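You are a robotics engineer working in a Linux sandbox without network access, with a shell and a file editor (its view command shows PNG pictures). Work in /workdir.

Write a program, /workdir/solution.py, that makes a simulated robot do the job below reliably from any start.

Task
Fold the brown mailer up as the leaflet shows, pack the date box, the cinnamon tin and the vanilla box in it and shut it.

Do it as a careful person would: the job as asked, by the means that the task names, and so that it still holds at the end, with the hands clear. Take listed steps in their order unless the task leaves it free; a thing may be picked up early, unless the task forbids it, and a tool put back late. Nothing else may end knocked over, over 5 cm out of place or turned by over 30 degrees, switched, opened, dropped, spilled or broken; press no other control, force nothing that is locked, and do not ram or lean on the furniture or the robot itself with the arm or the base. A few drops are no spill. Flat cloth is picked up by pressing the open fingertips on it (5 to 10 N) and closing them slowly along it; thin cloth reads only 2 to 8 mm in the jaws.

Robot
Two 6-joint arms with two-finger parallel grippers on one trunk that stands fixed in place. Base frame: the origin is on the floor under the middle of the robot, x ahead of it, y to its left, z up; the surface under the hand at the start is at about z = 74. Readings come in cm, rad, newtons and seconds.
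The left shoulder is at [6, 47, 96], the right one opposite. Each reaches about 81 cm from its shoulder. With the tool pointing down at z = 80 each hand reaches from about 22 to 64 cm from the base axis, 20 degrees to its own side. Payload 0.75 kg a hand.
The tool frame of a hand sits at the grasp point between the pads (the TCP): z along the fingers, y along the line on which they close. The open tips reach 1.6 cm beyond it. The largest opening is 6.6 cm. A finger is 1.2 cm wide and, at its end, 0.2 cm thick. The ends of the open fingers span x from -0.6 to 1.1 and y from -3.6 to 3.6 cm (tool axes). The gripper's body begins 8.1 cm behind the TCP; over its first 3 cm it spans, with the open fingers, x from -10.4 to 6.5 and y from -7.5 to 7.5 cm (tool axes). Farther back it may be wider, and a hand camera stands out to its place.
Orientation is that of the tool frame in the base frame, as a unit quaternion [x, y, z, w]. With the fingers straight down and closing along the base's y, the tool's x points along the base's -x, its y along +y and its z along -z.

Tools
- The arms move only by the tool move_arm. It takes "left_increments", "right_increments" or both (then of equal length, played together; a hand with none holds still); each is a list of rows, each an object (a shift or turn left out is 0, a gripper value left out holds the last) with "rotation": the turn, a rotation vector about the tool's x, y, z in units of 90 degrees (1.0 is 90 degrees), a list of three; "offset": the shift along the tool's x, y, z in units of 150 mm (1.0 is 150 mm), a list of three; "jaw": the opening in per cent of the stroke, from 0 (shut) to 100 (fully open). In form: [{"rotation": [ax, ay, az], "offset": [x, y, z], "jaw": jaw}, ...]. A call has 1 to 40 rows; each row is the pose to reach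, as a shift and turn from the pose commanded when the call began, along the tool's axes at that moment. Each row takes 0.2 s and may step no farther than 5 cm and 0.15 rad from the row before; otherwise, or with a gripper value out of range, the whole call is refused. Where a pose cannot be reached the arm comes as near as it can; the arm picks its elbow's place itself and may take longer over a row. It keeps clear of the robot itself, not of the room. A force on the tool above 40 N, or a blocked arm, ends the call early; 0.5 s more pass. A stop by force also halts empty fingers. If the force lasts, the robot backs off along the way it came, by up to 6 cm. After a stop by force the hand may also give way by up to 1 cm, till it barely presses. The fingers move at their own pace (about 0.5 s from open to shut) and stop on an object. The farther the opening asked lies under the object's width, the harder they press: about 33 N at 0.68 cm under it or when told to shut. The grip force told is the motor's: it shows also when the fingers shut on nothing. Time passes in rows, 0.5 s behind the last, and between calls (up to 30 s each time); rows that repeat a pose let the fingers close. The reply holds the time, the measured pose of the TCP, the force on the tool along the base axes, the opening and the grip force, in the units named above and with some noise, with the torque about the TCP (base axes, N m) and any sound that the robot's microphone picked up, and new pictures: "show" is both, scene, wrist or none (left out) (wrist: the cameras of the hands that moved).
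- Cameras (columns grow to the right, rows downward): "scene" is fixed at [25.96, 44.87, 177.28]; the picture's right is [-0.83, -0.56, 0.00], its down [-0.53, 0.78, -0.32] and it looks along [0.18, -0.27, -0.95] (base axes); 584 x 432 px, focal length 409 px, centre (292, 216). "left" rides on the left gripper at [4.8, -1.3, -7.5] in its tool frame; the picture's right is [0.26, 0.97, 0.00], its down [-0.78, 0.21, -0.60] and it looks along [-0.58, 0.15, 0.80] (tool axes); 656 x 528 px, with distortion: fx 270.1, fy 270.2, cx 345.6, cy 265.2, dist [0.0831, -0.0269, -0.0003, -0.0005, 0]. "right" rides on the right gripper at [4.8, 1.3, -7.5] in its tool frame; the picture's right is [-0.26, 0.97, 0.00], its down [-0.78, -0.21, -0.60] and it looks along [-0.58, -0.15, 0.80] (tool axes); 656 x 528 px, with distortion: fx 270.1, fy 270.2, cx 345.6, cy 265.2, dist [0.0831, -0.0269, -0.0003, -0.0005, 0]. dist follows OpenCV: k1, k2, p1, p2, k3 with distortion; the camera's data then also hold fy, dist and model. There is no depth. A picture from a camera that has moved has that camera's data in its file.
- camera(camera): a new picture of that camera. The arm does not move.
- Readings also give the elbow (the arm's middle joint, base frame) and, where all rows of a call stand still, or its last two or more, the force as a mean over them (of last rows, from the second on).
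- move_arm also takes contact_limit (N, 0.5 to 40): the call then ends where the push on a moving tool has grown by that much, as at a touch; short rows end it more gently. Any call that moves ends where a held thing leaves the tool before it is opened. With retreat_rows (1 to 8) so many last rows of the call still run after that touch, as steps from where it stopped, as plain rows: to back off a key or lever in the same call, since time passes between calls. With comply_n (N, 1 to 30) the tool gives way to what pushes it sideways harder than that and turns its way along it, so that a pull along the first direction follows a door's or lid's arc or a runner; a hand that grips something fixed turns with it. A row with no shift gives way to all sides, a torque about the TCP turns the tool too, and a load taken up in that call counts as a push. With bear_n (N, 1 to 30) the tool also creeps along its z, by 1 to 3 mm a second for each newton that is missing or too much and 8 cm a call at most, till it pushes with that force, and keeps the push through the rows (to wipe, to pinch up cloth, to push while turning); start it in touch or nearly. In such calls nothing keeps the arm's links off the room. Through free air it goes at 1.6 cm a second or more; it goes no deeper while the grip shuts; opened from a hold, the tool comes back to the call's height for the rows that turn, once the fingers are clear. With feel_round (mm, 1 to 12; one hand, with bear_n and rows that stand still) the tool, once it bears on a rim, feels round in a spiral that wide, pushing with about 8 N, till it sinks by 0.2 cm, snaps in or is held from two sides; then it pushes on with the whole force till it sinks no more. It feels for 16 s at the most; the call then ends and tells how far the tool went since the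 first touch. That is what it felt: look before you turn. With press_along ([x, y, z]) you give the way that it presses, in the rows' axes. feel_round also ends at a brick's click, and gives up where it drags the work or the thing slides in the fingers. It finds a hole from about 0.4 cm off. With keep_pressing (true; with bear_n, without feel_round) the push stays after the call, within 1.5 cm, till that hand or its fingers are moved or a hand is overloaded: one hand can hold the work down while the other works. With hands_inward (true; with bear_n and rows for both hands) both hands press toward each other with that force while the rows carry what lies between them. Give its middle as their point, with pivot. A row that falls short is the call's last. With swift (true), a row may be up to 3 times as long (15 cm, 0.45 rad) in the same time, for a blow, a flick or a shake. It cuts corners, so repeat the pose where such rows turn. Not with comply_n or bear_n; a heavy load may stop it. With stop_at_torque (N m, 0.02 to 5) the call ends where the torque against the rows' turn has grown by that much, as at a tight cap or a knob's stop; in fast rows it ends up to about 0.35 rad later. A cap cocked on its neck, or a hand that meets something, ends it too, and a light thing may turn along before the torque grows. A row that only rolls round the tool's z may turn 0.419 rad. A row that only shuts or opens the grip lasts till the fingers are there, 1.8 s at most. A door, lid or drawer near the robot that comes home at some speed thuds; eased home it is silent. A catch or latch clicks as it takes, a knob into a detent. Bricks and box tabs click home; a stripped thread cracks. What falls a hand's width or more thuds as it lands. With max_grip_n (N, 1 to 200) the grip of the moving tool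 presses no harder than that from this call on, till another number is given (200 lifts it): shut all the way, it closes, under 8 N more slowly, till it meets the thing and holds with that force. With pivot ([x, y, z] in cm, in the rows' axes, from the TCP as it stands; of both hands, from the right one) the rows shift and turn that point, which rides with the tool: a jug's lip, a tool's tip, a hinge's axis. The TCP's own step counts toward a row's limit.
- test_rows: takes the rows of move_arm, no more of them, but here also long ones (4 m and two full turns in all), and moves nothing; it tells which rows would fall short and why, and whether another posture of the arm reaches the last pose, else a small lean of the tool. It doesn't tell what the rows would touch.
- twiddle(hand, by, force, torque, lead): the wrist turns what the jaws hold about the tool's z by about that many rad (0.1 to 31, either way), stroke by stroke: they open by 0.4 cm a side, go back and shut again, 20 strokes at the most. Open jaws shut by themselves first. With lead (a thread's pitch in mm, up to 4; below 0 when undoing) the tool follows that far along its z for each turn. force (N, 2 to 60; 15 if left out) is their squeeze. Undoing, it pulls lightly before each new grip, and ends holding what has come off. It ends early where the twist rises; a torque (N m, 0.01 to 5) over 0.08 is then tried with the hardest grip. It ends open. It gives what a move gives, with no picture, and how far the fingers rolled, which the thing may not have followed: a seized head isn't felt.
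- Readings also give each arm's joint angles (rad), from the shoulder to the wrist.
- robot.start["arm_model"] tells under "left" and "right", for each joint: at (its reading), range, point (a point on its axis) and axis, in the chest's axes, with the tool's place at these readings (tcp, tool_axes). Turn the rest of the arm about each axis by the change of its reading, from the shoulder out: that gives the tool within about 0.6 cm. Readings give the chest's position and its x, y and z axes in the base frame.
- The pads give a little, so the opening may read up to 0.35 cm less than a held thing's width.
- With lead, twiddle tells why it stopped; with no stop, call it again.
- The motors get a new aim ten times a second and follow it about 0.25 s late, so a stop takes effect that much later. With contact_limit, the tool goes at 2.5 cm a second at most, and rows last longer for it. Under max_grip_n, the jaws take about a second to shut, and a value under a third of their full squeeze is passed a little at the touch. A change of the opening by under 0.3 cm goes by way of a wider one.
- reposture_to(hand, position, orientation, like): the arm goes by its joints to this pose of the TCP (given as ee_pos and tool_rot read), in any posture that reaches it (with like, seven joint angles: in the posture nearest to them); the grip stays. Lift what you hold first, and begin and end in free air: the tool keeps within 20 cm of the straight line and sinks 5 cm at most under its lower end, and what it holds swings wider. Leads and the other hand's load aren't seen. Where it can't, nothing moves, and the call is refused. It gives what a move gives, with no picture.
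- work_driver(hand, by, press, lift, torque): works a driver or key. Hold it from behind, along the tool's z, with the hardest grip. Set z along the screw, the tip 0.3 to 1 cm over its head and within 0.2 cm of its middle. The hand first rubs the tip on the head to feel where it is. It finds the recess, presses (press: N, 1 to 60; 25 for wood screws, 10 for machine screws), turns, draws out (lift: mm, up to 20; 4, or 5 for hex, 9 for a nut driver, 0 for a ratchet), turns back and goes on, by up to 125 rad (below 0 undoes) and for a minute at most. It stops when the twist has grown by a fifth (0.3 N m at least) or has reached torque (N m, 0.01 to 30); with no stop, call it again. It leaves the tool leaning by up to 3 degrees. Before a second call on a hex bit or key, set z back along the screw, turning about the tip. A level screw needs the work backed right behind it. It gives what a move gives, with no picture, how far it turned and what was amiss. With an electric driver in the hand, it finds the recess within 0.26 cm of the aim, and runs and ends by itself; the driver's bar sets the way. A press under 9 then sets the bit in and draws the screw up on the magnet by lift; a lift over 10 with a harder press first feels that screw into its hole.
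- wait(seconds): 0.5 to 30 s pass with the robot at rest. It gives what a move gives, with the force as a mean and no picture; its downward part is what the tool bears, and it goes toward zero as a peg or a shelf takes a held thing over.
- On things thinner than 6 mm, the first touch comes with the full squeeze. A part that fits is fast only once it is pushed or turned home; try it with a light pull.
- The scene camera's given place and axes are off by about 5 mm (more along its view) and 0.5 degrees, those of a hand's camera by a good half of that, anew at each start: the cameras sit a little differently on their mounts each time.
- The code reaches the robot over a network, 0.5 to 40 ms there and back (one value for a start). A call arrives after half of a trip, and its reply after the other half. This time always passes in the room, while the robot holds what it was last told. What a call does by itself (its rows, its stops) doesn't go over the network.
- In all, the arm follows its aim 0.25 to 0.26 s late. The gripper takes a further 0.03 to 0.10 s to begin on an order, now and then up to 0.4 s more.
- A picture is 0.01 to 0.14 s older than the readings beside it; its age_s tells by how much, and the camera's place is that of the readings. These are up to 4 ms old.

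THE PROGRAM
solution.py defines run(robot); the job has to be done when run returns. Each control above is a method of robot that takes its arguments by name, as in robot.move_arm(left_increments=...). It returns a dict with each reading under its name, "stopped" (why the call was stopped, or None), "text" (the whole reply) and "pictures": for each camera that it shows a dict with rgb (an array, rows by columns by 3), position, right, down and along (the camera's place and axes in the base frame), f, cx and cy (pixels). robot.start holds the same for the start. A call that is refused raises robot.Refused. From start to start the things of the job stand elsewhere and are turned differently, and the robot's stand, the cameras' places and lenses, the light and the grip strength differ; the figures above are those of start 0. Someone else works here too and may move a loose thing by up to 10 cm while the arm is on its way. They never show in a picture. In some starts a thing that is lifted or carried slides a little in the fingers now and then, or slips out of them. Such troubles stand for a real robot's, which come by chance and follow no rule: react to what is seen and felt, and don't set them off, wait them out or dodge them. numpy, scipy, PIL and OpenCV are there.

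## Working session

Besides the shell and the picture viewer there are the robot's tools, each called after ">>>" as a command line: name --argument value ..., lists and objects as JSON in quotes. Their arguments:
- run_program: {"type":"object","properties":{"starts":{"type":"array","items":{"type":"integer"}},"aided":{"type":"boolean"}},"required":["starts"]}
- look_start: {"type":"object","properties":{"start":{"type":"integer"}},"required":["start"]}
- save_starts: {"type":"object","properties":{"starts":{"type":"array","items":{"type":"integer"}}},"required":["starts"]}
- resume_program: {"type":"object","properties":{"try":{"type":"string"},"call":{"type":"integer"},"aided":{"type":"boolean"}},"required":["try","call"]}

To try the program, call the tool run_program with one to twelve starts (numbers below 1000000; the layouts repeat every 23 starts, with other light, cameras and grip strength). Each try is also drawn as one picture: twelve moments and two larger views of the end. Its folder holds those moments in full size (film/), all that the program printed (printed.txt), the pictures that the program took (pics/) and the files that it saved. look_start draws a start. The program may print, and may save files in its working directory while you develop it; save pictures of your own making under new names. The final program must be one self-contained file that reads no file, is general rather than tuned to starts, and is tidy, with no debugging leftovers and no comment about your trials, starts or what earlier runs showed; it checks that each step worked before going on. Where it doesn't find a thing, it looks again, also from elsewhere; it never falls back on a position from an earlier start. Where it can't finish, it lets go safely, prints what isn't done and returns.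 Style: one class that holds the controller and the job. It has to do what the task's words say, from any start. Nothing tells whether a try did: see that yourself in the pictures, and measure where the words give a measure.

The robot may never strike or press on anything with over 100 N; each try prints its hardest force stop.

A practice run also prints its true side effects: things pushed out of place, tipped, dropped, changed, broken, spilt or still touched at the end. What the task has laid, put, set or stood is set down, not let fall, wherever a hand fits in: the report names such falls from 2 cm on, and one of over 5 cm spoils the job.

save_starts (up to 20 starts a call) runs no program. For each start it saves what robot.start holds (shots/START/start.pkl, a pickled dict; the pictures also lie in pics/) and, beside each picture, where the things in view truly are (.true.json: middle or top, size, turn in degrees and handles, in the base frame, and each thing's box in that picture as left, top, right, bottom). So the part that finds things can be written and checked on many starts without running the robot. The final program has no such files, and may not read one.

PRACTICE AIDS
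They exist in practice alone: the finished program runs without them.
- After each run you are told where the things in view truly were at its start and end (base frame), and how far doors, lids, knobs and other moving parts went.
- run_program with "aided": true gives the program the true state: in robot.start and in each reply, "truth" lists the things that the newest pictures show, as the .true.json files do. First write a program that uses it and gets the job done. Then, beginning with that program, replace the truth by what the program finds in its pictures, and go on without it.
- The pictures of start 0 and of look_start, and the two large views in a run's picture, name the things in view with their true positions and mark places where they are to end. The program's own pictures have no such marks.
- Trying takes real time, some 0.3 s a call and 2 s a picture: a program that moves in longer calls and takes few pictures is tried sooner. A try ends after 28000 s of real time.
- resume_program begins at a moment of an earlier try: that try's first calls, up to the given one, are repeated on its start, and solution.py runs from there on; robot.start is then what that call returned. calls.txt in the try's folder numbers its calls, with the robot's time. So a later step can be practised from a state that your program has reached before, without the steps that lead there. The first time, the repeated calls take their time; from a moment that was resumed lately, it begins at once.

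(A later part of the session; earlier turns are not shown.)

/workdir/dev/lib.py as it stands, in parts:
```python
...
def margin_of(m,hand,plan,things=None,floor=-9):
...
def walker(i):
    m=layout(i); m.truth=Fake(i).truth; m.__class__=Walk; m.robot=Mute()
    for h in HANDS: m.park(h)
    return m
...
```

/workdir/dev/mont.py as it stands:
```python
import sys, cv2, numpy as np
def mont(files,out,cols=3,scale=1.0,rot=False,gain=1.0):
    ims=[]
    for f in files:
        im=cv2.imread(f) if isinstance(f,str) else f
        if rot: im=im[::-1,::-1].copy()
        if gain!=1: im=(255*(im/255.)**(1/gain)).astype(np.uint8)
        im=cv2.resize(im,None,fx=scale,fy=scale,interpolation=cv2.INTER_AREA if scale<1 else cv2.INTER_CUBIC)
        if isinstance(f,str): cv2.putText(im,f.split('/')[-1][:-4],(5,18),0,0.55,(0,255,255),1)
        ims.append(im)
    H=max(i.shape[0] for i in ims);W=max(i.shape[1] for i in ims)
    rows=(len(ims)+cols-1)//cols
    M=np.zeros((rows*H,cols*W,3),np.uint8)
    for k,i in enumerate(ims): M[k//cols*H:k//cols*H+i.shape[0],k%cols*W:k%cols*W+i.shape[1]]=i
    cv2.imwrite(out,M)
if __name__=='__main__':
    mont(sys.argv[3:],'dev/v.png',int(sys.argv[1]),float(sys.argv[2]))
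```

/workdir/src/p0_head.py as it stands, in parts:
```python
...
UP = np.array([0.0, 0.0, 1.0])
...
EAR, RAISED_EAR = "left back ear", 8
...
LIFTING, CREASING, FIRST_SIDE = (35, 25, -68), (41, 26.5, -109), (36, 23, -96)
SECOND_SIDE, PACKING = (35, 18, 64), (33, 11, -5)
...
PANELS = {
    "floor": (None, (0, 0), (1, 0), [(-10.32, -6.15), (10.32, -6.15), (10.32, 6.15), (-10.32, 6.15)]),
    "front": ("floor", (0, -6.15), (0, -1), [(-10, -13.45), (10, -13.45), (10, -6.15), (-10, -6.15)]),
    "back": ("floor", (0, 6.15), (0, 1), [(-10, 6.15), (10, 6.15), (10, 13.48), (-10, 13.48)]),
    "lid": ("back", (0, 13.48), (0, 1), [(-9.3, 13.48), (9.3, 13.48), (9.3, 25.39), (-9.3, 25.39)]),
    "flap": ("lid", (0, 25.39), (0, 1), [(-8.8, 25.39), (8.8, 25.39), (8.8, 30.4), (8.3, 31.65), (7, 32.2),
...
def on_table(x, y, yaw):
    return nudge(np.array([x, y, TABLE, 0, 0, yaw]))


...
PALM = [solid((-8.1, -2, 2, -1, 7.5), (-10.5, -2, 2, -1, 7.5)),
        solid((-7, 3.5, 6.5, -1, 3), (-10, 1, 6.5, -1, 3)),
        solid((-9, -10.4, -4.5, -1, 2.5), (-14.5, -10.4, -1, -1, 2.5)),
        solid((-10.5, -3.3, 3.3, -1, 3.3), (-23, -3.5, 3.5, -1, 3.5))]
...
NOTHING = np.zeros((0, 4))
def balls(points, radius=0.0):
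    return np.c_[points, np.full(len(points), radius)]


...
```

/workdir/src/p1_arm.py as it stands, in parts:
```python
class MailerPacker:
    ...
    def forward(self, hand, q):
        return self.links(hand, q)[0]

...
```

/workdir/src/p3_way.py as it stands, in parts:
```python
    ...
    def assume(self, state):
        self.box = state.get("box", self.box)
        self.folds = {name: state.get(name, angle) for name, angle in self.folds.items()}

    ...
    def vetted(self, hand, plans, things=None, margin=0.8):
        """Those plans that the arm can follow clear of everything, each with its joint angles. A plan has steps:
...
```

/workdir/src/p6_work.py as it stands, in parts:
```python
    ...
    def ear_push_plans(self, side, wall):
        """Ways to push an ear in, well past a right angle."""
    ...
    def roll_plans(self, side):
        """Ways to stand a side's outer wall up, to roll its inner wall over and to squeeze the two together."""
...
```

```bash
cd /workdir; sed -n 300,570p src/p7_job.py; cat dev/harness.py dev/job.py dev/build.py
```

```text
        def straddling(height, gap, lean=0):
            frame = pose(upright, place(self.box, (10.47 * sign, -1, height)))
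            return turn(self.box[:3, 1], sign * lean, frame[:3, 3]) @ frame @ shift((0, inward * gap / 2, 0) - TIP)

        self.drive({"left": [(straddling(3.4, 3), np.zeros(3), 3), (straddling(3.5, 2), np.zeros(3), 2)]}, 0.45)
        clicks = self.heard("click")
        self.move("left", straddling(3.6, 1.5), jaw=0, step=0.4, hold=3)
        for lean, jaw in ((4, 0), (-6, 0), (-12, 0), (-17, 0), (-12, 2.2), (-2, 1.7), (-2, 0), (-14, 0)):
            clicks += self.heard("click")
            if clicks < 2:
                self.move("left", straddling(3.6, 0.9, lean), jaw=jaw, step=0.4, hold=2)
            else:
                break
        self.move("left", straddling(3.6, 0.8), jaw=0, step=0.4, hold=1)
        self.note("left", f"rolled: clicks {clicks}")
        self.assume(dict(zip(creases, (90, 80, 100))))
        self.let_go("left")
        self.observe(*creases)
        require(self.folds[creases[0]] > 80 and self.folds[creases[1]] + self.folds[creases[2]] > 165, f"the {side} wall is not locked")
        self.assume({**dict(zip(creases, (90, 80, 100))), f"{side} front ear": 90, f"{side} back ear": 90})
        self.locked.append(side)
        self.assume({wall: 90 for wall in ("front", "back") if self.fixed(wall)})

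    def right_back(self):
        """Pushes the back wall upright, so that its ear lies level and the inner wall can come down over it."""
        self.follow("left", self.begin("left", self.righting_plans(), 0), step=0.8, hold=1)
        self.robot.wait(seconds=5)
        self.follow("left", [(self.aimed("left"), 0, {"back": 88})])
        self.withdraw("left")
        self.park("left")
        self.observe("back")
        require(self.folds["back"] > 80, "the back wall is not upright")

    def can_lock(self, side):
        """Whether the left hand can get at all that is left to do on a side, where the mailer stands."""
        with self.imagining({}):
            for wall in ("back", "front"):
                ear = f"{side} {wall} ear"
                if self.folds[ear] < 75 and not self.feasible("left", self.ear_push_plans(side, wall), -0.7):
                    return False
                self.assume({ear: 90})
            if self.folds[f"{side} outer"] < 25:
                with self.imagining({"box": rocked(self.box, 11), "front": 82}):
                    if not self.feasible("left", self.flap_plans(side), 0.3):
                        return False
                self.assume({f"{side} outer": 42})
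            return self.feasible("left", self.roll_plans(side), -0.5)

    def lock_side(self, side):
        """Makes a side wall, while the right hand holds the front wall upright."""
        if side == "right":
            self.bring_to(SECOND_SIDE)
        elif "right" not in self.held:
            self.raise_front()
        self.hold_front("right")
        if not self.can_lock(side):
            self.carry("right", FIRST_SIDE if side == "left" else SECOND_SIDE, usable=lambda: self.can_lock(side))
            self.hold_front("right")
        for wall in ("back", "front"):
            if self.folds[f"{side} {wall} ear"] < 75:
                self.fold_ear(side, wall)
        if self.folds[f"{side} outer"] < 25:
            self.raise_flap(side)
        if side == "left" and self.folds["back"] < 87:
            self.right_back()
        self.roll_side(side)

    # -------------------------------------------------------------------------------------- the wings

    def fold_wing(self, side):
        """Creases a wing so far that it springs back to a right angle, while the other hand holds the mailer."""
        hand, wing, inward, toward = OTHER[side], f"{side} wing", 90 + 90 * SIDE[side], -SIDE[side]
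        self.bring_to(SECOND_SIDE)
        self.hold_front(side)
        self.observe(wing)
        states = [{wing: angle, "lid": lid} for angle, lid in zip(np.linspace(self.folds[wing], 148, 9),
                                                                 (0, 10, 14, 14, 14, 12, 8, 4, 0))]
        facings = [((inward - 10 * toward, 65, roll), (inward + 30 * toward, 65, roll)) for roll in (0, 180, 90, -90)]
        steps = self.begin(hand, self.push_plans(wing, (14.3 * SIDE[side], 20.7), states, facings, 3.0), 0.5)
        self.follow(hand, steps, step=1.2, hold=1)
        self.robot.wait(seconds=12)
        self.follow(hand, [(frame, jaw, {wing: state[wing]}) for frame, jaw, state in steps[-2:3:-1]], step=1.5)
        self.withdraw(hand)
        self.park(hand)
        self.assume({wing: 90, "lid": 0})
        self.observe(wing)
        require(self.folds[wing] > 78, f"the {wing} is not folded in")
        if side == "right":
            self.let_go(side)
            self.observe()

    # ------------------------------------------------------------------------------------------ packing

    def take(self, name):
        """Takes a good from where it lies, and lifts it."""
        self.find_goods()
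        require(name in self.goods, f"the {name} is not to be seen")
        spot, others = self.goods[name], self.arm_points("left", self.aim["left"], STROKE)
        plan = next(self.vetted("right", self.taking_plans(name), np.vstack(others), 0.1), None)
        require(plan, f"the {name} is out of reach")
        self.move("right", jaw=plan["steps"][0][1])
        self.travel("right", plan["chain"][0])
        seen = self.fit_good(name, spot, (0.6, 0.6, 0, 0, 0, 0.08))
        require(seen is not None, f"the {name} has been moved")
        error = seen @ np.linalg.inv(spot)
        self.note("right", f"take {name} seen {(np.linalg.inv(spot) @ seen)[:2, 3]}")
        require(np.abs(place(error, place(spot, good_points(name))) - place(spot, good_points(name))).max() < 1.5, f"the {name} has been moved")
        high, low, taking = (error @ frame for frame in plan["path"])
        self.move("right", low)
        self.move("right", taking, step=0.8, hold=1)
        self.move("right", jaw=0, hold=4)
        self.load = {"name": name, "in hand": plan["in hand"], "from": plan["chain"][0], "back": taking}
        self.note("right", "gripped")
        require(abs(self.reply["right_width"] - GOODS[name][1] + 0.1) < 0.4, f"the {name} is not in the hand")
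        self.move("right", low, high, step=1.8, hold=1)

    def put_back(self):
        """Sets the good that the right hand holds down where it was taken."""
        if self.reply["right_width"] > 1:
            if self.here("right")[2, 3] > self.load["back"][2, 3] + 1 or np.linalg.norm((self.here("right") - self.load["back"])[:2, 3]) > 2:
                self.move("right", shift(max(TABLE + 13 - self.here("right")[2, 3], 0) * UP) @ self.aimed("right"), step=1.5)
                self.travel("right", self.load["from"])
            self.move("right", shift(0.2 * UP) @ self.load["back"], step=1.2, hold=1)
            self.move("right", jaw=STROKE, hold=2)
        self.load = None

    def pack(self, name):
        """Takes a good and sets it down in the mailer."""
        self.bring_to(PACKING)
        self.take(name)
        steps = self.begin_setting(name)
        self.move("right", steps[1][0], step=1.8, hold=1)
        seen = self.fit_good(name, self.here("right") @ self.load["in hand"], (0.6, 0.1, 0.2, 0, 0.08, 0.02))
        require(seen is not None and self.reply["right_width"] > 1, f"the {name} has left the hand")
        slid = (np.linalg.inv(self.here("right") @ self.load["in hand"]) @ seen)[0, 3]
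        self.note("right", f"slid {slid:.2f}")
        if abs(slid) > 0.3:
            self.load["in hand"] = self.load["in hand"] @ shift((slid, 0, 0))
            steps = self.begin_setting(name, self.aim["right"])
        self.move("right", steps[1][0], steps[2][0], step=1.2, hold=1)
        self.move("right", steps[3][0], step=0.4, hold=1)
        self.note("right", "down")
        spot = self.here("right") @ self.load["in hand"]
        require(spot[2, 3] < (steps[3][0] @ self.load["in hand"])[2, 3] + 1.2, f"the {name} does not go in")
        self.move("right", jaw=steps[3][1], hold=2)
        self.load = None
        self.follow("right", steps[2:0:-1], step=1.5, hold=1)
        self.check_packed(name, spot)
        self.follow("right", steps[:1])
        self.park("right")
        self.observe()

    def begin_setting(self, name, start=None):
        plans = self.setting_plans(name, self.load["in hand"])
        if start is None:
            plan = next(self.vetted("right", plans, margin=0.1), None)
            require(plan, f"the {name} cannot be set down")
            self.travel("right", plan["chain"][0])
        else:
            plan = next(self.vetted("right", (dict(plan, steps=plan["steps"], **{"from": self.track("right", start, [plan["steps"][0][0]])[-1]}) for plan in plans), margin=-0.2), None)
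            require(plan, f"the {name} has slid too far")
        return plan["steps"]

    def check_packed(self, name, spot):
        """Looks from above whether a good lies in the mailer, about where it was let go."""
        level = shift((CARD + sum(GOODS[other][2] for other in self.packed)) * UP) @ on_table(*footing(spot))
        seen = self.fit_good(name, level, (1, 1, 0, 0, 0, 0.15))
        require(seen is not None, f"the {name} is not in the mailer")
        self.note("right", f"packed at {footing(np.linalg.inv(self.box) @ seen)}")
        self.packed.append(name)

    # ------------------------------------------------------------------------------------------ the lid

    def crease_flap(self):
        """Bends the tuck flap over, so far that it springs back half of the way and stays springy."""
        states = [{"flap": angle, "lid": 0.1 * angle} for angle in np.linspace(self.folds["flap"], 86, 11)[1:]]
        steps = self.pinch("left", "flap", self.pinch_plans("flap", [(-6.4, 29.8)], (-35, -25, -15), states, 4.0), 0.2)
        self.follow("left", steps, step=1.2, hold=1)
        self.robot.wait(seconds=10)
        self.follow("left", steps[-2:4:-1], step=1.5)
        self.let_go("left", 3)
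        self.assume({"flap": 48, "lid": 0})
        self.observe("flap", "lid")
        require(self.folds["flap"] > 30, "the tuck flap is not creased")

    def shut_lid(self):
        """The right hand guides the flap in behind the front wall while the left one pushes the lid shut."""
        self.bring_to(PACKING)
        if self.folds["flap"] < 35:
            self.crease_flap()
        pushing, tucking = list(self.lid_plans()), list(self.tuck_plans())
        lid = self.begin("left", pushing, 0.3)
        self.move("left", lid[0][0], step=1.0)
        flap = self.begin("right", tucking, 0.1)
        self.follow("right", flap[:2], step=1.0, hold=1)
        self.follow("right", flap[2:6], step=0.8, hold=1)
        self.follow("left", lid[1:2], step=0.8, hold=1)
        self.follow_all({"left": lid[2:11], "right": flap[6:]}, step=0.6, hold=1)
        self.withdraw("right")
        self.follow("left", lid[11:], step=0.6, hold=1)
        self.move("left", push=-10 * UP, hold=2)
        self.robot.wait(seconds=8)
        self.move("left")
        self.withdraw("left")
        for hand in HANDS:
            self.park(hand)
        self.observe("lid", "flap")
        require(self.folds["lid"] > 85, "the lid is not shut")

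    # ------------------------------------------------------------------------------------------ the job

    def stages(self):
        """The parts of the job in their order, each with what it is to bring about."""
        return [("the blank found", self.calibrate), ("the back wall up", self.crease_back),
                *((f"the {side} wall locked", functools.partial(self.lock_side, side)) for side in HANDS),
                *((f"the {side} wing folded", functools.partial(self.fold_wing, side)) for side in HANDS[::-1]),
                *((f"the {name} packed", functools.partial(self.pack, name)) for name in GOODS),
                ("the lid shut", self.shut_lid)]

    def release(self, keep_front=False):
        """Sets down what is carried and takes the hands aside; the right one may keep its hold on the front wall."""
        self.held = {hand: name for hand, name in self.held.items() if 0.08 < self.reply[f"{hand}_width"] < 1.5}
        if self.load:
            self.put_back()
        for hand in sorted(HANDS, key=lambda hand: hand in self.held):
            if list(self.held) == [hand] and self.box[2, 2] < 0.995:
                states = self.settling(91 if self.held[hand] == "front" else self.folds["front"])
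                with contextlib.suppress(RuntimeError):
                    self.follow(hand, self.holding_steps(hand, self.held[hand], states), step=1.5, hold=1)
            if not (keep_front and hand == "right" and self.held.get(hand) == "front"):
                self.held.pop(hand, None)
                width = self.reply[f"{hand}_width"]
                with contextlib.suppress(RuntimeError):
                    self.move(hand, jaw=np.clip(width + 1.5, 3, STROKE) if width > 0.08 else 0, hold=1)
                    self.withdraw(hand)
                self.park(hand)

    def recover(self):
        """Gets ready for another attempt, and looks how things stand. Flat creases are hard to measure, so they count
        as unchanged unless they have clearly moved."""
        self.release(keep_front=True)
        if len(self.clutter):
            flat = {name: angle for name, angle in self.folds.items() if abs(angle) < 12}
            self.observe(*(name for name in PANELS if name in self.worked and not self.fixed(name)))
            self.assume({name: angle for name, angle in flat.items() if abs(self.folds[name]) < 20})
            self.find_goods()

    def job(self, done=0):
        stages = self.stages()
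        for number, (goal, stage) in list(enumerate(stages))[done:]:
            for attempt in range(ATTEMPTS):
                try:
                    if attempt:
                        self.recover()
                    stage()
                    break
                except (RuntimeError, self.robot.Refused) as trouble:
                    self.report(goal, trouble)
            else:
                with contextlib.suppress(RuntimeError, self.robot.Refused):
                    self.release()
                print("Not done:", ", ".join(goal for goal, _ in stages[number:]))
                return
            self.reached(number)
        print("The mailer is folded, packed and shut.")


# ======== development harness (not part of the final program) ========
import sys, pickle, base64, zlib, time, traceback
np.set_printoptions(precision=1, suppress=True, linewidth=200)
def short(n): return n.replace('brown mailer ','').replace('right ','R').replace('left ','L').replace(' wall','').replace('wall ','').replace('lid wing','wing').replace('tuck ','').replace(' ','')
def yaw_of(T): return np.degrees(np.arctan2(T[1,0],T[0,0]))
def where(B): return '(%.1f %.1f %.0f)'%(*B[:2,3],yaw_of(B))
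LOG=[]
NAMES={'front wall':'front','back wall':'back','lid':'lid','tuck flap':'flap',**{f'{d} {a}':f'{d} {b}' for d in HANDS for a,b in (('front ear','front ear'),('back ear','back ear'),('outer wall','outer'),('wall top','top'),('inner wall','inner'),('lid wing','wing'))}}
MID={'floor':(0,0),'front':(0,-9.78),'back':(0,9.82),'lid':(0,19.45),'flap':(0,28.8),**{f'{d} {a}':(SIDE[d]*u,v) for d in HANDS for a,u,v in (('outer',14,0),('top',17.98,0),('inner',21.91,0),('front ear',12.76,-9.68),('back ear',12.76,9.68),('wing',11.9,19.48))}}
def log(*a):
    with open('log.txt','a') as f: print(*a,file=f)
class Spy:
    def __init__(s,robot,n=0): s.r=robot; s.n=n; s.start=robot.start; s.Refused=robot.Refused; s.truth={}; s.new={}; s.sounds=[]
    def __getattr__(s,name):
        if name.startswith('__'): raise AttributeError(name)
        def f(**kw):
            r=getattr(s.r,name)(**kw); s.n+=1
            if r.get('truth'): s.new={t['name']:t for t in r['truth']}; s.truth.update(s.new)
            if r.get('stopped'): log('   [%d] STOPPED'%s.n,r['stopped'])
            for l in r['text'].split('\n'):
                if 'sound' in l.lower() or 'heard' in l or 'click' in l or 'thud' in l or 'out of reach' in l: log('   [%d]'%s.n,l[:150])
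            return r
        return f
class Dev(MailerPacker):
    def play(s,orders,options):
        r=MailerPacker.play(s,orders,options)
        if not r:
            for h in orders: LOG.append((s.robot.n,h,s.sent[h],s.joints(h)-s.zero[h],np.r_[s.reply[h+'_wrist_force'],s.reply[h+'_wrist_torque']],s.way[h].copy(),s.push[h].copy(),s.aim[h]-s.zero[h],s.reply[h+'_width']))
        return r
    def note(s,h,tag,tip=TIP): s.rep(h,tag,tip)
    def true_state(s):
        T={('floor' if n=='brown mailer' else NAMES.get(n[13:])):t for n,t in s.robot.new.items() if n.startswith('brown mailer')}; T.pop(None,None)
        if len(T)<3: return None
        folds=dict(s.folds,**{n:t['now'] for n,t in T.items() if 'now' in t}); F=panel_frames(folds)
        def known(n): return n in ('floor',None) or (n in T and known(PANELS[n][0]))
        ns=[n for n in T]; W=np.array([1 if known(n) else 0.15 for n in ns])[:,None]
        P=np.array([place(F[n],(*MID[n],0.15)) for n in ns]); Q=np.array([T[n]['centre'] for n in ns])+(0,0,0.04)
        B0=np.linalg.inv(s.fix)@s.box if hasattr(s,'fix') else s.box
        x=least_squares(lambda x:np.r_[(W*(place(B0@nudge(x),P)-Q)).ravel(),0.01*x[:3],0.1*x[3:]],np.zeros(6)).x
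        return B0@nudge(x),folds
    def look(s,camera):
        v=MailerPacker.look(s,camera); s._tag=sys._getframe(2).f_code.co_name
        if s.box is not None: s.keep(v,s._tag)
        return v
    def fit_mailer(s,view,creases=(),aloft=False):
        s._ask=(creases,aloft); s.keep(view,s._tag); s._ask=None; B0,F0=s.box,dict(s.folds)
        st=MailerPacker.fit_mailer(s,view,creases,aloft); D=np.linalg.inv(B0)@st['box']
        def off(D): return '%s %s'%(D[:3,3].round(1)+0,np.degrees(Rotation.from_matrix(D[:3,:3]).as_rotvec()).round()+0)
        o='   [%d] %s %s moved %s '%(s.robot.n,s._tag,where(st['box']),off(D))+' '.join('%s=%.0f'%(short(n),st[n]) for n in PANELS if n in creases or abs(st[n]-F0[n])>4)
        with s.imagining(st):
            t=s.true_state()
            if t:
                if not hasattr(s,'fix'): s.fix=s.box@np.linalg.inv(t[0])
                D=np.linalg.inv(s.fix@t[0])@s.box; e=' '.join('%s %.0f not %.0f'%(short(n),t[1][n],st[n]) for n in PANELS if abs(t[1][n]-st[n])>4.5 and n not in s.locked)
                if e or np.abs(D[:2,3]).max()>0.25 or np.abs(D[:3,:3]-np.eye(3)).max()>0.03: o+='  ERR %s %s'%(off(D),e)
        log(o); return st
    def ck(s,name):
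        d={k:v for k,v in s.__dict__.items() if k not in ('robot','sightings','reply') and not k.startswith('_')}
        d['reply']={k:v for k,v in s.reply.items() if k not in ('pictures','arm_model','truth')}
        pickle.dump((s.robot.n,d),open('ck_%s.pkl'%name,'wb')); log('== ck',name,'call',s.robot.n,'t=%.0f'%s.reply['clock'])
    def keep(s,v,tag=''):
        pickle.dump(dict(view={k:x for k,x in v.items() if k!='log'},box=s.box,folds=dict(s.folds),truth=dict(s.robot.truth),new=list(s.robot.new),aim={h:s.joints(h) for h in HANDS},jaw=dict(s.jaw),tag=tag,ask=getattr(s,'_ask',None),held=dict(s.held),fix=getattr(s,'fix',None),zero=dict(s.zero),mount=dict(s.mount),locked=list(s.locked),tints=getattr(s,'tints',None),clutter=s.clutter,goods=dict(s.goods),packed=list(s.packed)),open('v%03d.pkl'%s.robot.n,'wb'))
    def rep(s,h,tag='',tip=TIP):
        B=np.linalg.inv(s.box); a=place(B@s.here(h),tip); b=place(B@s.aimed(h),tip)
        log('   [%d]'%s.robot.n,tag,h[0],'tip',a,'err',a-b,'F',B[:3,:3]@np.array(s.reply[h+'_wrist_force']),'w',s.reply[h+'_width'])
def run(robot):
    if CK:
        n,d=pickle.loads(zlib.decompress(base64.b64decode(CK))); m=Dev.__new__(Dev); m.__dict__.update(d); m.robot=Spy(robot,n)
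    else: m=Dev(Spy(robot))
    try: experiment(m)
    except SystemError as e: print(e)
    except Exception: print(''.join(traceback.format_exc().splitlines(True)[-7:]))
    pickle.dump(LOG,open('log.pkl','wb'))
def _report(s,goal,trouble):
    tb=traceback.extract_tb(trouble.__traceback__); w='>'.join(t.name for t in tb[1:] if t.name not in ('require','<lambda>','play','drive','move','follow','follow_all'))
    o='!! [%d] t=%.0f %s: %s (%s)'%(s.robot.n,s.reply['clock'],goal,str(trouble)[:90],w); log(o); print(o); s.ck('f%d'%s.robot.n); s._fails=getattr(s,'_fails',0)+1
    if s._fails>=MAXFAIL: raise SystemError('enough')
def _reached(s,k):
    s.done=k+1
    if k==0: s.observe()
    s.ck('s%d'%s.done)
    if s.done>=UPTO: raise SystemError('up to here')
Dev.report=_report; Dev.reached=_reached; MAXFAIL=5; UPTO=99
def _peek(s,tag=''):
    s.look('scene'); t=s.true_state(); B=s.fix@t[0]
    T={NAMES.get(n[13:]):x['now'] for n,x in s.robot.new.items() if 'now' in x and n.startswith('brown mailer')}
    o='   [%d] t=%.1f peek %s %s tilt %s '%(s.robot.n,s.reply['clock'],tag,where(B),np.degrees(np.arcsin(B[2,:2])).round())+' '.join('%s=%.0f'%(short(n),a) for n,a in T.items() if abs(a)>2)
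    log(o)
Dev.peek=_peek
def experiment(m): m.job(getattr(m,'done',0))
import sys,glob,pickle,base64,zlib,os
# usage: build.py experiment.py [checkpoint.pkl]   |   build.py final
os.chdir('/workdir')
src=''.join(open(f).read() for f in sorted(glob.glob('src/p[0-8]*.py')))
if sys.argv[1]=='final': out=src+open('src/p9_run.py').read()
else:
    ck=''
    if len(sys.argv)>2:
        b=open(sys.argv[2],'rb').read(); ck=base64.b64encode(zlib.compress(b)).decode(); print('resume: try',os.path.dirname(sys.argv[2]),'call',pickle.loads(b)[0])
    out=src+open('dev/harness.py').read()+open(sys.argv[1]).read()+'\nCK=%r\n'%ck
compile(out,'solution.py','exec'); open('solution.py','w').write(out)
```

```bash
cd /workdir; cp -r src src_ctx13a; cat dev/lib.py dev/w.py dev/ed.py dev/map1.py
```

```text
import sys,pickle,json,glob,time,os
import numpy as np
np.set_printoptions(precision=2,suppress=True,linewidth=200)
SRC=''.join(open(f).read() for f in sorted(glob.glob('/workdir/src/p[0-8]*.py')))
exec(compile(SRC,'src','exec'))
sys.path.insert(0,'/workdir/dev')
from mont import mont
class Fake:
    def __init__(s,i):
        s.start=pickle.load(open(f'/workdir/shots/{i}/start.pkl','rb')); s.pics=dict(s.start['pictures'])
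        s.truth={t['name']:t for c in ('left','right','scene') for t in json.load(open(glob.glob(f'/workdir/shots/{i}/pics/*{c}.true.json')[0]))['things']}
    def camera(s,camera): return {'pictures':{camera:s.pics[camera]}}
def yaw_of(T): return np.degrees(np.arctan2(T[1,0],T[0,0]))

def load(ck,view=None):
    n,d=pickle.load(open(ck,'rb')); m=MailerPacker.__new__(MailerPacker); d.pop('pinch',None); m.__dict__.update(d)
    if view:
        v=pickle.load(open(view,'rb')); m.aim=dict(v['aim']); m.jaw=dict(v['jaw']); m.box=v['box']; m.folds=dict(v['folds'])
    return m
def why(m,hand,plans,things=None,n=12):
    things=m.surroundings(hand) if things is None else things
    k=0
    for plan in plans:
        path,jaws,states=zip(*plan['steps']); touch=plan.get('touch',()); rest=[x for x in PANELS if x not in touch]
        for q in ([plan['from']] if 'from' in plan else m.postures(hand,path[0])):
            ch=m.track(hand,q,path,99,9)[1:]; lw=m.leeway(ch)
            if lw<0.03:
                if lw>-0.6: L=np.minimum(ch-LOW,HIGH-ch); i,j=np.unravel_index(L.argmin(),L.shape); print('  lee %.2f step %d joint %d swing %.2f'%(lw,i,j,np.abs(np.diff(ch,axis=0)).max(initial=0)))
                continue
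            c=[m.clearance(hand,q,j,np.vstack([things,m.card_points(f,rest)]),m.card_points(f,touch)) for q,j,f in zip(ch,jaws,states)]
            print('z',path[-1][:3,2],'lee %.2f'%lw,'clear',np.round(c,1)); k+=1
        if k>=n: break
def layout(i):
    f=Fake(i); m=MailerPacker(f); t=f.truth; b=t.get('brown mailer') or t.get('brown mailer inside')
    m.box=on_table(*b['centre'][:2],np.radians(b['yaw'])); b=t.get('goods board')
    if b is None:
        c=t['cinnamon tin']; b=dict(centre=c['centre'],yaw=c['yaw'])
    g=np.array([(x,y,z) for x in np.linspace(-9.5,9.5,11) for y in np.linspace(-12.5,12.5,13) for z in (0.15,1.6) if z>1 or abs(x)>9 or abs(y)>12]+[(x,y,3.2) for x in np.linspace(-6,6,7) for y in np.linspace(-10.5,10.5,11)])
    m.clutter=balls(place(on_table(*b['centre'][:2],np.radians(b['yaw'])),g)); m.fixtures=pickle.load(open('/workdir/dev/fix.pkl','rb'))[i]; m.clutter=np.vstack([m.clutter,m.fixtures]); return m
def where(B): return '(%.0f %.0f %.0f)'%(*B[:2,3],yaw_of(B))
def showlog(run,ck,a,b,tip=TIP,hand=None,box=None):
    m=load(ck); B=np.linalg.inv(m.box if box is None else box)
    for n,h,sent,q,w,way,push,aim in pickle.load(open(run+'/log.pkl','rb')):
        if a<=n<=b and hand in (None,h):
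            T=B@m.forward(h,q+m.zero[h]); A=B@m.forward(h,aim+m.zero[h])
            print(n,h[0],'tip',place(T,tip),'aim',place(A,tip),'F',(B[:3,:3]@w[:3]).round(1),'push',(B[:3,:3]@push).round(1),'y',T[:3,1].round(1))
class Dry(MailerPacker):
    """offline stand-in: plays nothing, the arm is where it is aimed"""
    def play(s,orders,options):
        for h in orders: s.sent[h]=orders[h][-1][0]
    def swing(s,h,g): s.aim[h]=g; s.sent[h]=s.forward(h,g)
    def joints(s,h): return s.aim[h] if hasattr(s,'aim') else MailerPacker.joints(s,h)
    def rep(s,h,tag='',tip=None): print('rep',h,tag)
    def see(s,tag='',cam=''): pass
    def observe(s,tag='',cam=''): print('observe',tag)
    def ck(s,n): print('ck',n)
    note=rep
class Mute:
    def wait(s,**k): pass
def dry(exp,ck,view=None,prep=None):
    m=load(ck,view); m.__class__=Dry; m.robot=Mute(); g=dict(globals()); exec(open(exp).read(),g)
    if prep: prep(m)
    g['experiment'](m); return m
def culprit(m,hand,plan,things=None):
    """nearest thing per step"""
    things=m.surroundings(hand) if things is None else things
    path,jaws,states=zip(*plan['steps']); touch=plan.get('touch',())
    ch=max((m.track(hand,q,path,99,9)[1:] for q in m.postures(hand,path[0])),key=m.leeway); out=[]
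    for q,j,s in zip(ch,jaws,states):
        c={n:(m.clearance(hand,q,j,NOTHING,m.card_points(s,[n])) if n in touch else m.clearance(hand,q,j,m.card_points(s,[n]),balls(np.array([[500,0,0]])))) for n in PANELS}
        c['things']=m.clearance(hand,q,j,things,balls(np.array([[500,0,0]]))); c['none']=m.clearance(hand,q,j,NOTHING,balls(np.array([[500,0,0]])))-1e-6
        n=min(c,key=c.get); out.append('%s %.1f'%(n.replace('left ','L').replace('right ','R'),c[n]))
    return 'lee %.2f '%m.leeway(ch)+' | '.join(out)
def margin_of(m,hand,plan,things=None,floor=-9):
    things=m.surroundings(hand) if things is None else things
    path,jaws,states=zip(*plan['steps']); touch=plan.get('touch',()); rest=[x for x in PANELS if x not in touch]
    ch=max((m.track(hand,q,path,99,9)[1:] for q in m.postures(hand,path[0])),key=m.leeway); lw=m.leeway(ch)
    if lw<0.03: return -9,lw
    w=9
    for q,j,f in list(zip(ch,jaws,states))[::-1]:
        w=min(w,m.clearance(hand,q,j,np.vstack([things,m.card_points(f,rest)]),m.card_points(f,touch)))
        if w<floor: break
    return w,lw
Dry.ang=lambda s,*a:''
Dry.heard=lambda s,x:2
def truth_of(v): return pickle.load(open(v,'rb'))['truth']

class Walk(Dry):
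    """offline walk through the whole job"""
    def observe(s,*a,**k):
        if not k.get('aloft'): s.box=on_table(*footing(s.box))
    def confirm(s): pass
    def note(s,*a): pass
    def bear(s,*a): pass
    def plough(s,h,plan,f): s.aim[h]=plan['chain'][-1]; s.sent[h]=s.forward(h,s.aim[h]); s.move(h,shift(-2.5*plan['ways'][0]+UP)@s.aimed(h)); return 3.6
    def grip(s,h,n): s.held[h]=n
    def fit_good(s,n,f,sp): s.reply=dict(s.reply,right_width=GOODS[n][1]); return f
    def find_goods(s):
        for n in GOODS:
            t=s.truth[n]; s.goods[n]=shift((0,0,t['foot_top_z'][0]-TABLE))@on_table(*t['centre'][:2],np.radians(t['yaw']))
def walker(i):
    m=layout(i); m.truth=Fake(i).truth; m.__class__=Walk; m.robot=Mute()
    for h in HANDS: m.park(h)
    return m
def walk(i,upto=99,m=None,start=1):
    import traceback
    m=m or walker(i); o='%2d %s'%(i,where(m.box))
    for k,(name,f) in list(enumerate(m.stages()))[start:upto]:
        t0=time.time()
        try: f(); o+=' | %s %.0fs'%(where(m.box) if k in(1,2,3,6) else k,time.time()-t0)
        except Exception as e:
            tb=traceback.extract_tb(sys.exc_info()[2]); o+=' FAIL %s: %r at %s'%(name,e,'>'.join('%s:%d'%(t.name,t.lineno) for t in tb[1:] if t.name!='<lambda>')); break
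    print(o,flush=True); return m
def resumed(ck):
    m=load(ck); m.__class__=Walk; m.robot=Mute(); m.truth=pickle.load(open(sorted(glob.glob(os.path.dirname(ck)+'/v*.pkl'))[-1],'rb'))['truth']; return m
from lib import *
from multiprocessing import Pool
def f(i): walk(i,int(sys.argv[2]) if len(sys.argv)>2 else 99)
if __name__=='__main__':
    with Pool(2) as p: p.map(f,eval(sys.argv[1]),1)
def sub(p,a,b,n=1):
    import glob
    p=glob.glob('/workdir/src/p%s*.py'%p)[0] if isinstance(p,int) else p
    s=open(p).read(); assert s.count(a)==n,(s.count(a),a); open(p,'w').write(s.replace(a,b))
def rep(p,a,b,new):
    """replace from marker a up to marker b (None = end)"""
    import glob
    p=glob.glob('/workdir/src/p%s*.py'%p)[0] if isinstance(p,int) else p
    s=open(p).read(); i=s.index(a); j=s.index(b,i+1) if b else len(s); open(p,'w').write(s[:i]+new+s[j:])
from lib import *
from multiprocessing import Pool
def base():
    m=walker(1); m.clutter=NOTHING; return m
M=base()
def ok(m,hand,plans,margin,things=None): return next(m.vetted(hand,plans,m.clutter if things is None else things,margin),None)
def crease(p):
    m=M; m.assume({**{n:0 for n in PANELS},'box':on_table(p[0],p[1],np.radians(p[2])),'back':90}); o=''
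    pinch=m.pinch_pose((-11.3,11.1),-33,-90)
    st=[dict(m.creased(a)) for a in (90,110,130,150,165,176)]
    l=ok(m,'left',[{'steps':m.held_steps(EAR,pinch,st),'touch':[EAR,'back'],'avoid':[]}],-9)
    r=ok(m,'right',m.ramp_plans(),0.8)
    return '.' if l and r else 'L' if r else 'R' if l else 'X'
def rock(p):
    m=M; flat=on_table(p[0],p[1],np.radians(p[2])); m.assume({**{n:0 for n in PANELS},'box':flat,'back':92,EAR:-10,'right back ear':-40})
    st=[{EAR:12}]+[{"box": rocked(flat, a), EAR: np.interp(a, (0, 66), (12, 33))} for a in range(11, 67, 11)]
    l=ok(m,'left',m.pinch_plans(EAR,[(-12.2,10.3)],(-25,-20,-30),st,rolls=[-90]),-2)
    m.assume({'box':rocked(flat,43),'back':72,EAR:33,'right back ear':-12})
    r=ok(m,'right',m.front_plans(),0.4)
    return '.' if l and r else 'L' if r else 'R' if l else 'X'
def side(p):
    m=M; flat=on_table(p[0],p[1],np.radians(p[2])); m.assume({**{n:0 for n in PANELS},'box':flat,'back':76,'front':90,EAR:5,'right back ear':-15})
    r=ok(m,'right',[{'steps':m.held_steps('front',m.pinch_pose((8.2,-10.9),135,roll),[{},{'box':shift(3.5*UP)@flat}]),'touch':['front','right front ear']} for roll in (90,-90)],0.2)
    if not r: return 'R'
    if not ok(m,'left',m.ear_push_plans('left','back',149),-1): return 'b'
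    m.assume({EAR:90,'back':80})
    if not ok(m,'left',m.ear_push_plans('left','front',149),-1): return 'f'
    m.assume({'left front ear':90})
    with m.imagining({'box':rocked(flat,11),'front':82}):
        if not ok(m,'left',m.flap_plans('left'),0): return 's'
    m.assume({'left outer':42})
    if not ok(m,'left',m.roll_plans('left'),-0.5): return 'r'
    return '.'
if __name__=='__main__':
    f=eval(sys.argv[1]); X=range(32,47,2); Y=range(36,17,-2); W=range(-130,-69,10)
    pts=[(x,y,w) for w in W for y in Y for x in X]
    with Pool(2) as p: R=dict(zip(pts,p.map(f,pts,8)))
    print('    '+'  '.join('%-8d'%w for w in W))
    for y in Y: print('%2d  '%y+'  '.join(''.join(R[x,y,w] for x in X) for w in W))
```

```bash
cd /workdir; for r in 062_start28 062_start26; do echo "#### $r"; grep -v "^==\|touch_down\| begin " runs/$r/log.txt | cut -c1-200 | tail -32; done
```

```text
#### 062_start28
   [56] _reached (36.1 28.4 -67) moved [0.  0.1 0. ] [0. 0. 0.] 
   [68] scoop_ear (36.1 28.4 -67) moved [0. 0. 0.] [0. 0. 0.] 
   [86] ploughed 22 l tip [-13.4  11.4   5.7] err [ 0.   0.1 -0.1] F [ 0.5 -0.1 -1.3] w 6.59
   [87] scoop_ear (36.1 28.2 -67) moved [0.2 0.  0. ] [0. 0. 0.]   ERR [-0.1  0.  -0.1] [0. 0. 0.] Lbackear 16 not 22
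   [100] crease_back (41.4 27.2 -106) moved [-0.8  0.2  0.1] [0. 0. 3.] back=88
   [110] creased 170 l tip [-10.7   1.8   2.9] err [-0.1  0.2  0.6] F [ 0.1 -0.9 29.4] w 0.31
   [116] crease_back (41.8 26.6 -105) moved [0.4 0.5 0.6] [ 1. -3.  0.] back=93
   [124] crease_back (37.5 23.6 -95) moved [-0.9  1.4  0. ] [0. 0. 7.] back=93 Lbackear=-14 Rbackear=-44
   [133] recover (37.5 23.6 -95) moved [0. 0. 0.] [0. 0. 0.] back=93 Lbackear=-15 Rbackear=-47
   [143] recover (37.5 23.6 -95) moved [0. 0. 0.] [0. 0. 0.] back=93 Lbackear=-15 Rbackear=-47
   [153] recover (37.5 23.6 -95) moved [0. 0. 0.] [0. 0. 0.] back=93 Lbackear=-15 Rbackear=-47
   [163] recover (37.5 23.6 -95) moved [0. 0. 0.] [0. 0. 0.] back=93 Lbackear=-15 Rbackear=-47
#### 062_start26
   [62] _reached (27.9 23.2 -86) moved [0.  0.1 0. ] [0. 0. 0.] 
   [72] scoop_ear (27.9 23.2 -86) moved [0. 0. 0.] [0. 0. 0.] 
   [90] ploughed 24 l tip [-13.4  11.3   5.8] err [ 0.  0. -0.] F [-0.1 -0.4 -2. ] w 6.59
   [91] scoop_ear (27.8 22.8 -86) moved [ 0.4 -0.2  0. ] [0. 0. 0.]   ERR [ 0.1  0.  -0.1] [0. 0. 0.] Lbackear 16 not 24
   [105] crease_back (40.7 28.0 -111) moved [-1.3 -0.8  0.3] [-2.  0. -2.] back=90  ERR [ 0.2 -0.1  0.2] [-2.  0.  0.] 
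   [114] creased 176 l tip [-10.7   1.8   2.9] err [-0.1  0.5  1. ] F [ 1.9 -2.7 32. ] w 0.42
   [120] crease_back (42.0 27.2 -104) moved [0.3 1.5 0.7] [-1. -3.  6.] back=94  ERR [-0.1  0.   0.1] [-1.  0.  0.] Lbackear -5 not 2 Lwing 10 not 0
   [128] crease_back (36.5 22.6 -93) moved [0.3 0.6 0. ] [0. 0. 3.] back=95 Lbackear=-13 Rbackear=-41  ERR [0. 0. 0.] [1. 0. 0.] Lwing 10 not 0
   [138] rock_back (37.1 21.9 -89) moved [0.7 0.6 0. ] [0. 0. 5.]   ERR [ 0.1  0.  -0.1] [0. 0. 0.] Lbackear 11 not 16 Lwing 10 not 0
   [140] rock_back (41.1 21.6 -81) moved [0.4 1.4 1.5] [ 4. -6.  4.] back=78  ERR [0.  0.2 0. ] [0. 0. 0.] Lwing 10 not 0
   [152] raise_front (39.6 21.2 -80) moved [0.1 0.1 0. ] [0. 0. 1.] back=75 Lbackear=3 Rbackear=-18
   [154] hold_front (39.6 21.2 -80) moved [0. 0. 0.] [0. 0. 0.] 
   [166] fold_ear (40.4 20.7 -84) moved [0.6 0.7 0. ] [ 0.  0. -4.] back=86 Lbackear=18  ERR [-0.1  0.   0. ] [0. 0. 0.] back 91 not 86 Lbackear 76 not 18
!! [166] t=255 the left wall locked: the left back ear is not in (lock_side>fold_ear)
   [170] recover (40.4 20.7 -84) moved [0. 0. 0.] [0. 0. 0.] front=89 back=92 Lbackear=17 Rbackear=-18  ERR [-0.1  0.   0. ] [0. 0. 0.] Lbackear 76 not 17
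   [173] hold_front (40.2 20.7 -83) moved [ 0.  -0.2  0. ] [0. 0. 1.]   ERR [ 0.  -0.1  0. ] [0. 0. 0.] Lbackear 76 not 17
!! [173] t=262 the left wall locked: the mailer has no clear way (lock_side>carry)
   [177] recover (40.2 20.7 -82) moved [0. 0. 0.] [0. 0. 1.] front=85 back=93 Lbackear=17 Rbackear=-19  ERR [0.  0.1 0. ] [0. 0. 0.] Lbackear 76 not 17
   [180] hold_front (40.0 20.7 -82) moved [ 0.  -0.1  0. ] [0. 0. 0.]   ERR [0. 0. 0.] [0. 0. 0.] Lbackear 76 not 17
!! [180] t=300 the left wall locked: the mailer has no clear way (lock_side>carry)
   [184] recover (40.0 20.7 -82) moved [0. 0. 0.] [0. 0. 0.] front=90 back=92 Lbackear=15 Rbackear=-20  ERR [0.1 0.  0. ] [0. 0. 0.] Lbackear 76 not 15
   [187] hold_front (40.0 20.7 -82) moved [0. 0. 0.] [0. 0. 0.]   ERR [0.1 0.  0. ] [0. 0. 0.] Lbackear 76 not 15
!! [187] t=338 the left wall locked: the mailer has no clear way (lock_side>carry)
   [191] recover (40.0 20.7 -82) moved [0. 0. 0.] [0. 0. 0.] front=88 back=92 Lbackear=17 Rbackear=-20  ERR [0. 0. 0.] [0. 0. 0.] Lbackear 76 not 17
   [194] hold_front (40.0 20.7 -82) moved [-0.1 -0.1  0. ] [0. 0. 0.]   ERR [-0.1 -0.1  0. ] [0. 0. 0.] Lbackear 76 not 17
!! [194] t=376 the left wall locked: the mailer has no clear way (lock_side>carry)
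```

```bash
cd /workdir/dev; cat > t30.py <<'E'
from lib import *
m=walker(1); m.clutter=NOTHING
def colgap(hand,q):
    frame=m.forward(hand,q); col=balls(m.shoulder[hand]-np.outer((0,5,10),UP),0.)
    local=(col[:,:3]-frame[:3,3])@frame[:3,:3]; local[:,1]=np.abs(local[:,1])
    return min(((pl[:,:3]@local.T+pl[:,3:]).max(0)).min() for _,pl in PALM)
for p in ((38.1,28,-87),(36,23,-96),(36,26,-96),(36,28,-96),(38,28,-96),(38,25,-103),(40,28,-96)):
    m.assume({**{n:0 for n in PANELS},'box':on_table(p[0],p[1],np.radians(p[2])),'back':85,'front':90,EAR:90})
    o=[]
    for plan in m.vetted('left',m.ear_push_plans('left','front'),m.clutter,-1): o.append('%.1f'%min(colgap('left',q) for q in plan['chain']))
    print(p,o)
for side,p in (('left',FIRST_SIDE),('right',SECOND_SIDE)):
    m.assume({**{n:0 for n in PANELS},'box':on_table(p[0],p[1],np.radians(p[2])),'back':90,'front':90,f'{side} back ear':90,f'{side} front ear':90,f'{side} outer':42})
    if side=='right': m.assume({'left outer':90,'left top':80,'left inner':100,'left front ear':90,EAR:90})
    for key,plan in zip(itertools.product((-1, -2, 0), (0, 12, 24), (90, -90)),m.roll_plans(side)):
        if key[0]<0: print(side,key,'%.1f %.2f'%margin_of(m,'left',plan,NOTHING))
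E
OMP_NUM_THREADS=1 python3 t30.py; grep -h "body" ../runs/062*/log.txt | cut -c1-260 | head -3
```

```text
(38.1, 28, -87) ['10.3']
(36, 23, -96) ['11.6']
(36, 26, -96) ['11.8']
(36, 28, -96) ['11.9']
(38, 28, -96) ['13.9']
(38, 25, -103) ['16.4']
(40, 28, -96) ['15.9']
left (-1, 0, 90) -9.0 -0.14
left (-1, 0, -90) -1.8 0.34
left (-1, 12, 90) -9.0 -0.37
left (-1, 12, -90) -1.2 0.20
left (-1, 24, 90) -9.0 -1.51
left (-1, 24, -90) -9.0 -0.15
left (-2, 0, 90) -9.0 -0.14
left (-2, 0, -90) -1.8 0.33
left (-2, 12, 90) -9.0 -0.38
left (-2, 12, -90) -0.3 0.19
left (-2, 24, 90) -9.0 -1.58
left (-2, 24, -90) -9.0 -0.17
right (-1, 0, 90) -9.0 -0.14
right (-1, 0, -90) 0.6 0.43
right (-1, 12, 90) -9.0 -0.15
right (-1, 12, -90) 2.2 0.33
right (-1, 24, 90) -9.0 -0.22
right (-1, 24, -90) 0.9 0.12
right (-2, 0, 90) -9.0 -0.14
right (-2, 0, -90) 1.2 0.44
right (-2, 12, 90) -9.0 -0.15
right (-2, 12, -90) 1.3 0.30
right (-2, 24, 90) -9.0 -0.22
right (-2, 24, -90) 0.1 0.08
   [204] left hand out of reach, approached as far as the arm can: row 1 (row 1: the arm would meet the robot's body; short by 1.1 cm and 0.017 rad)
```

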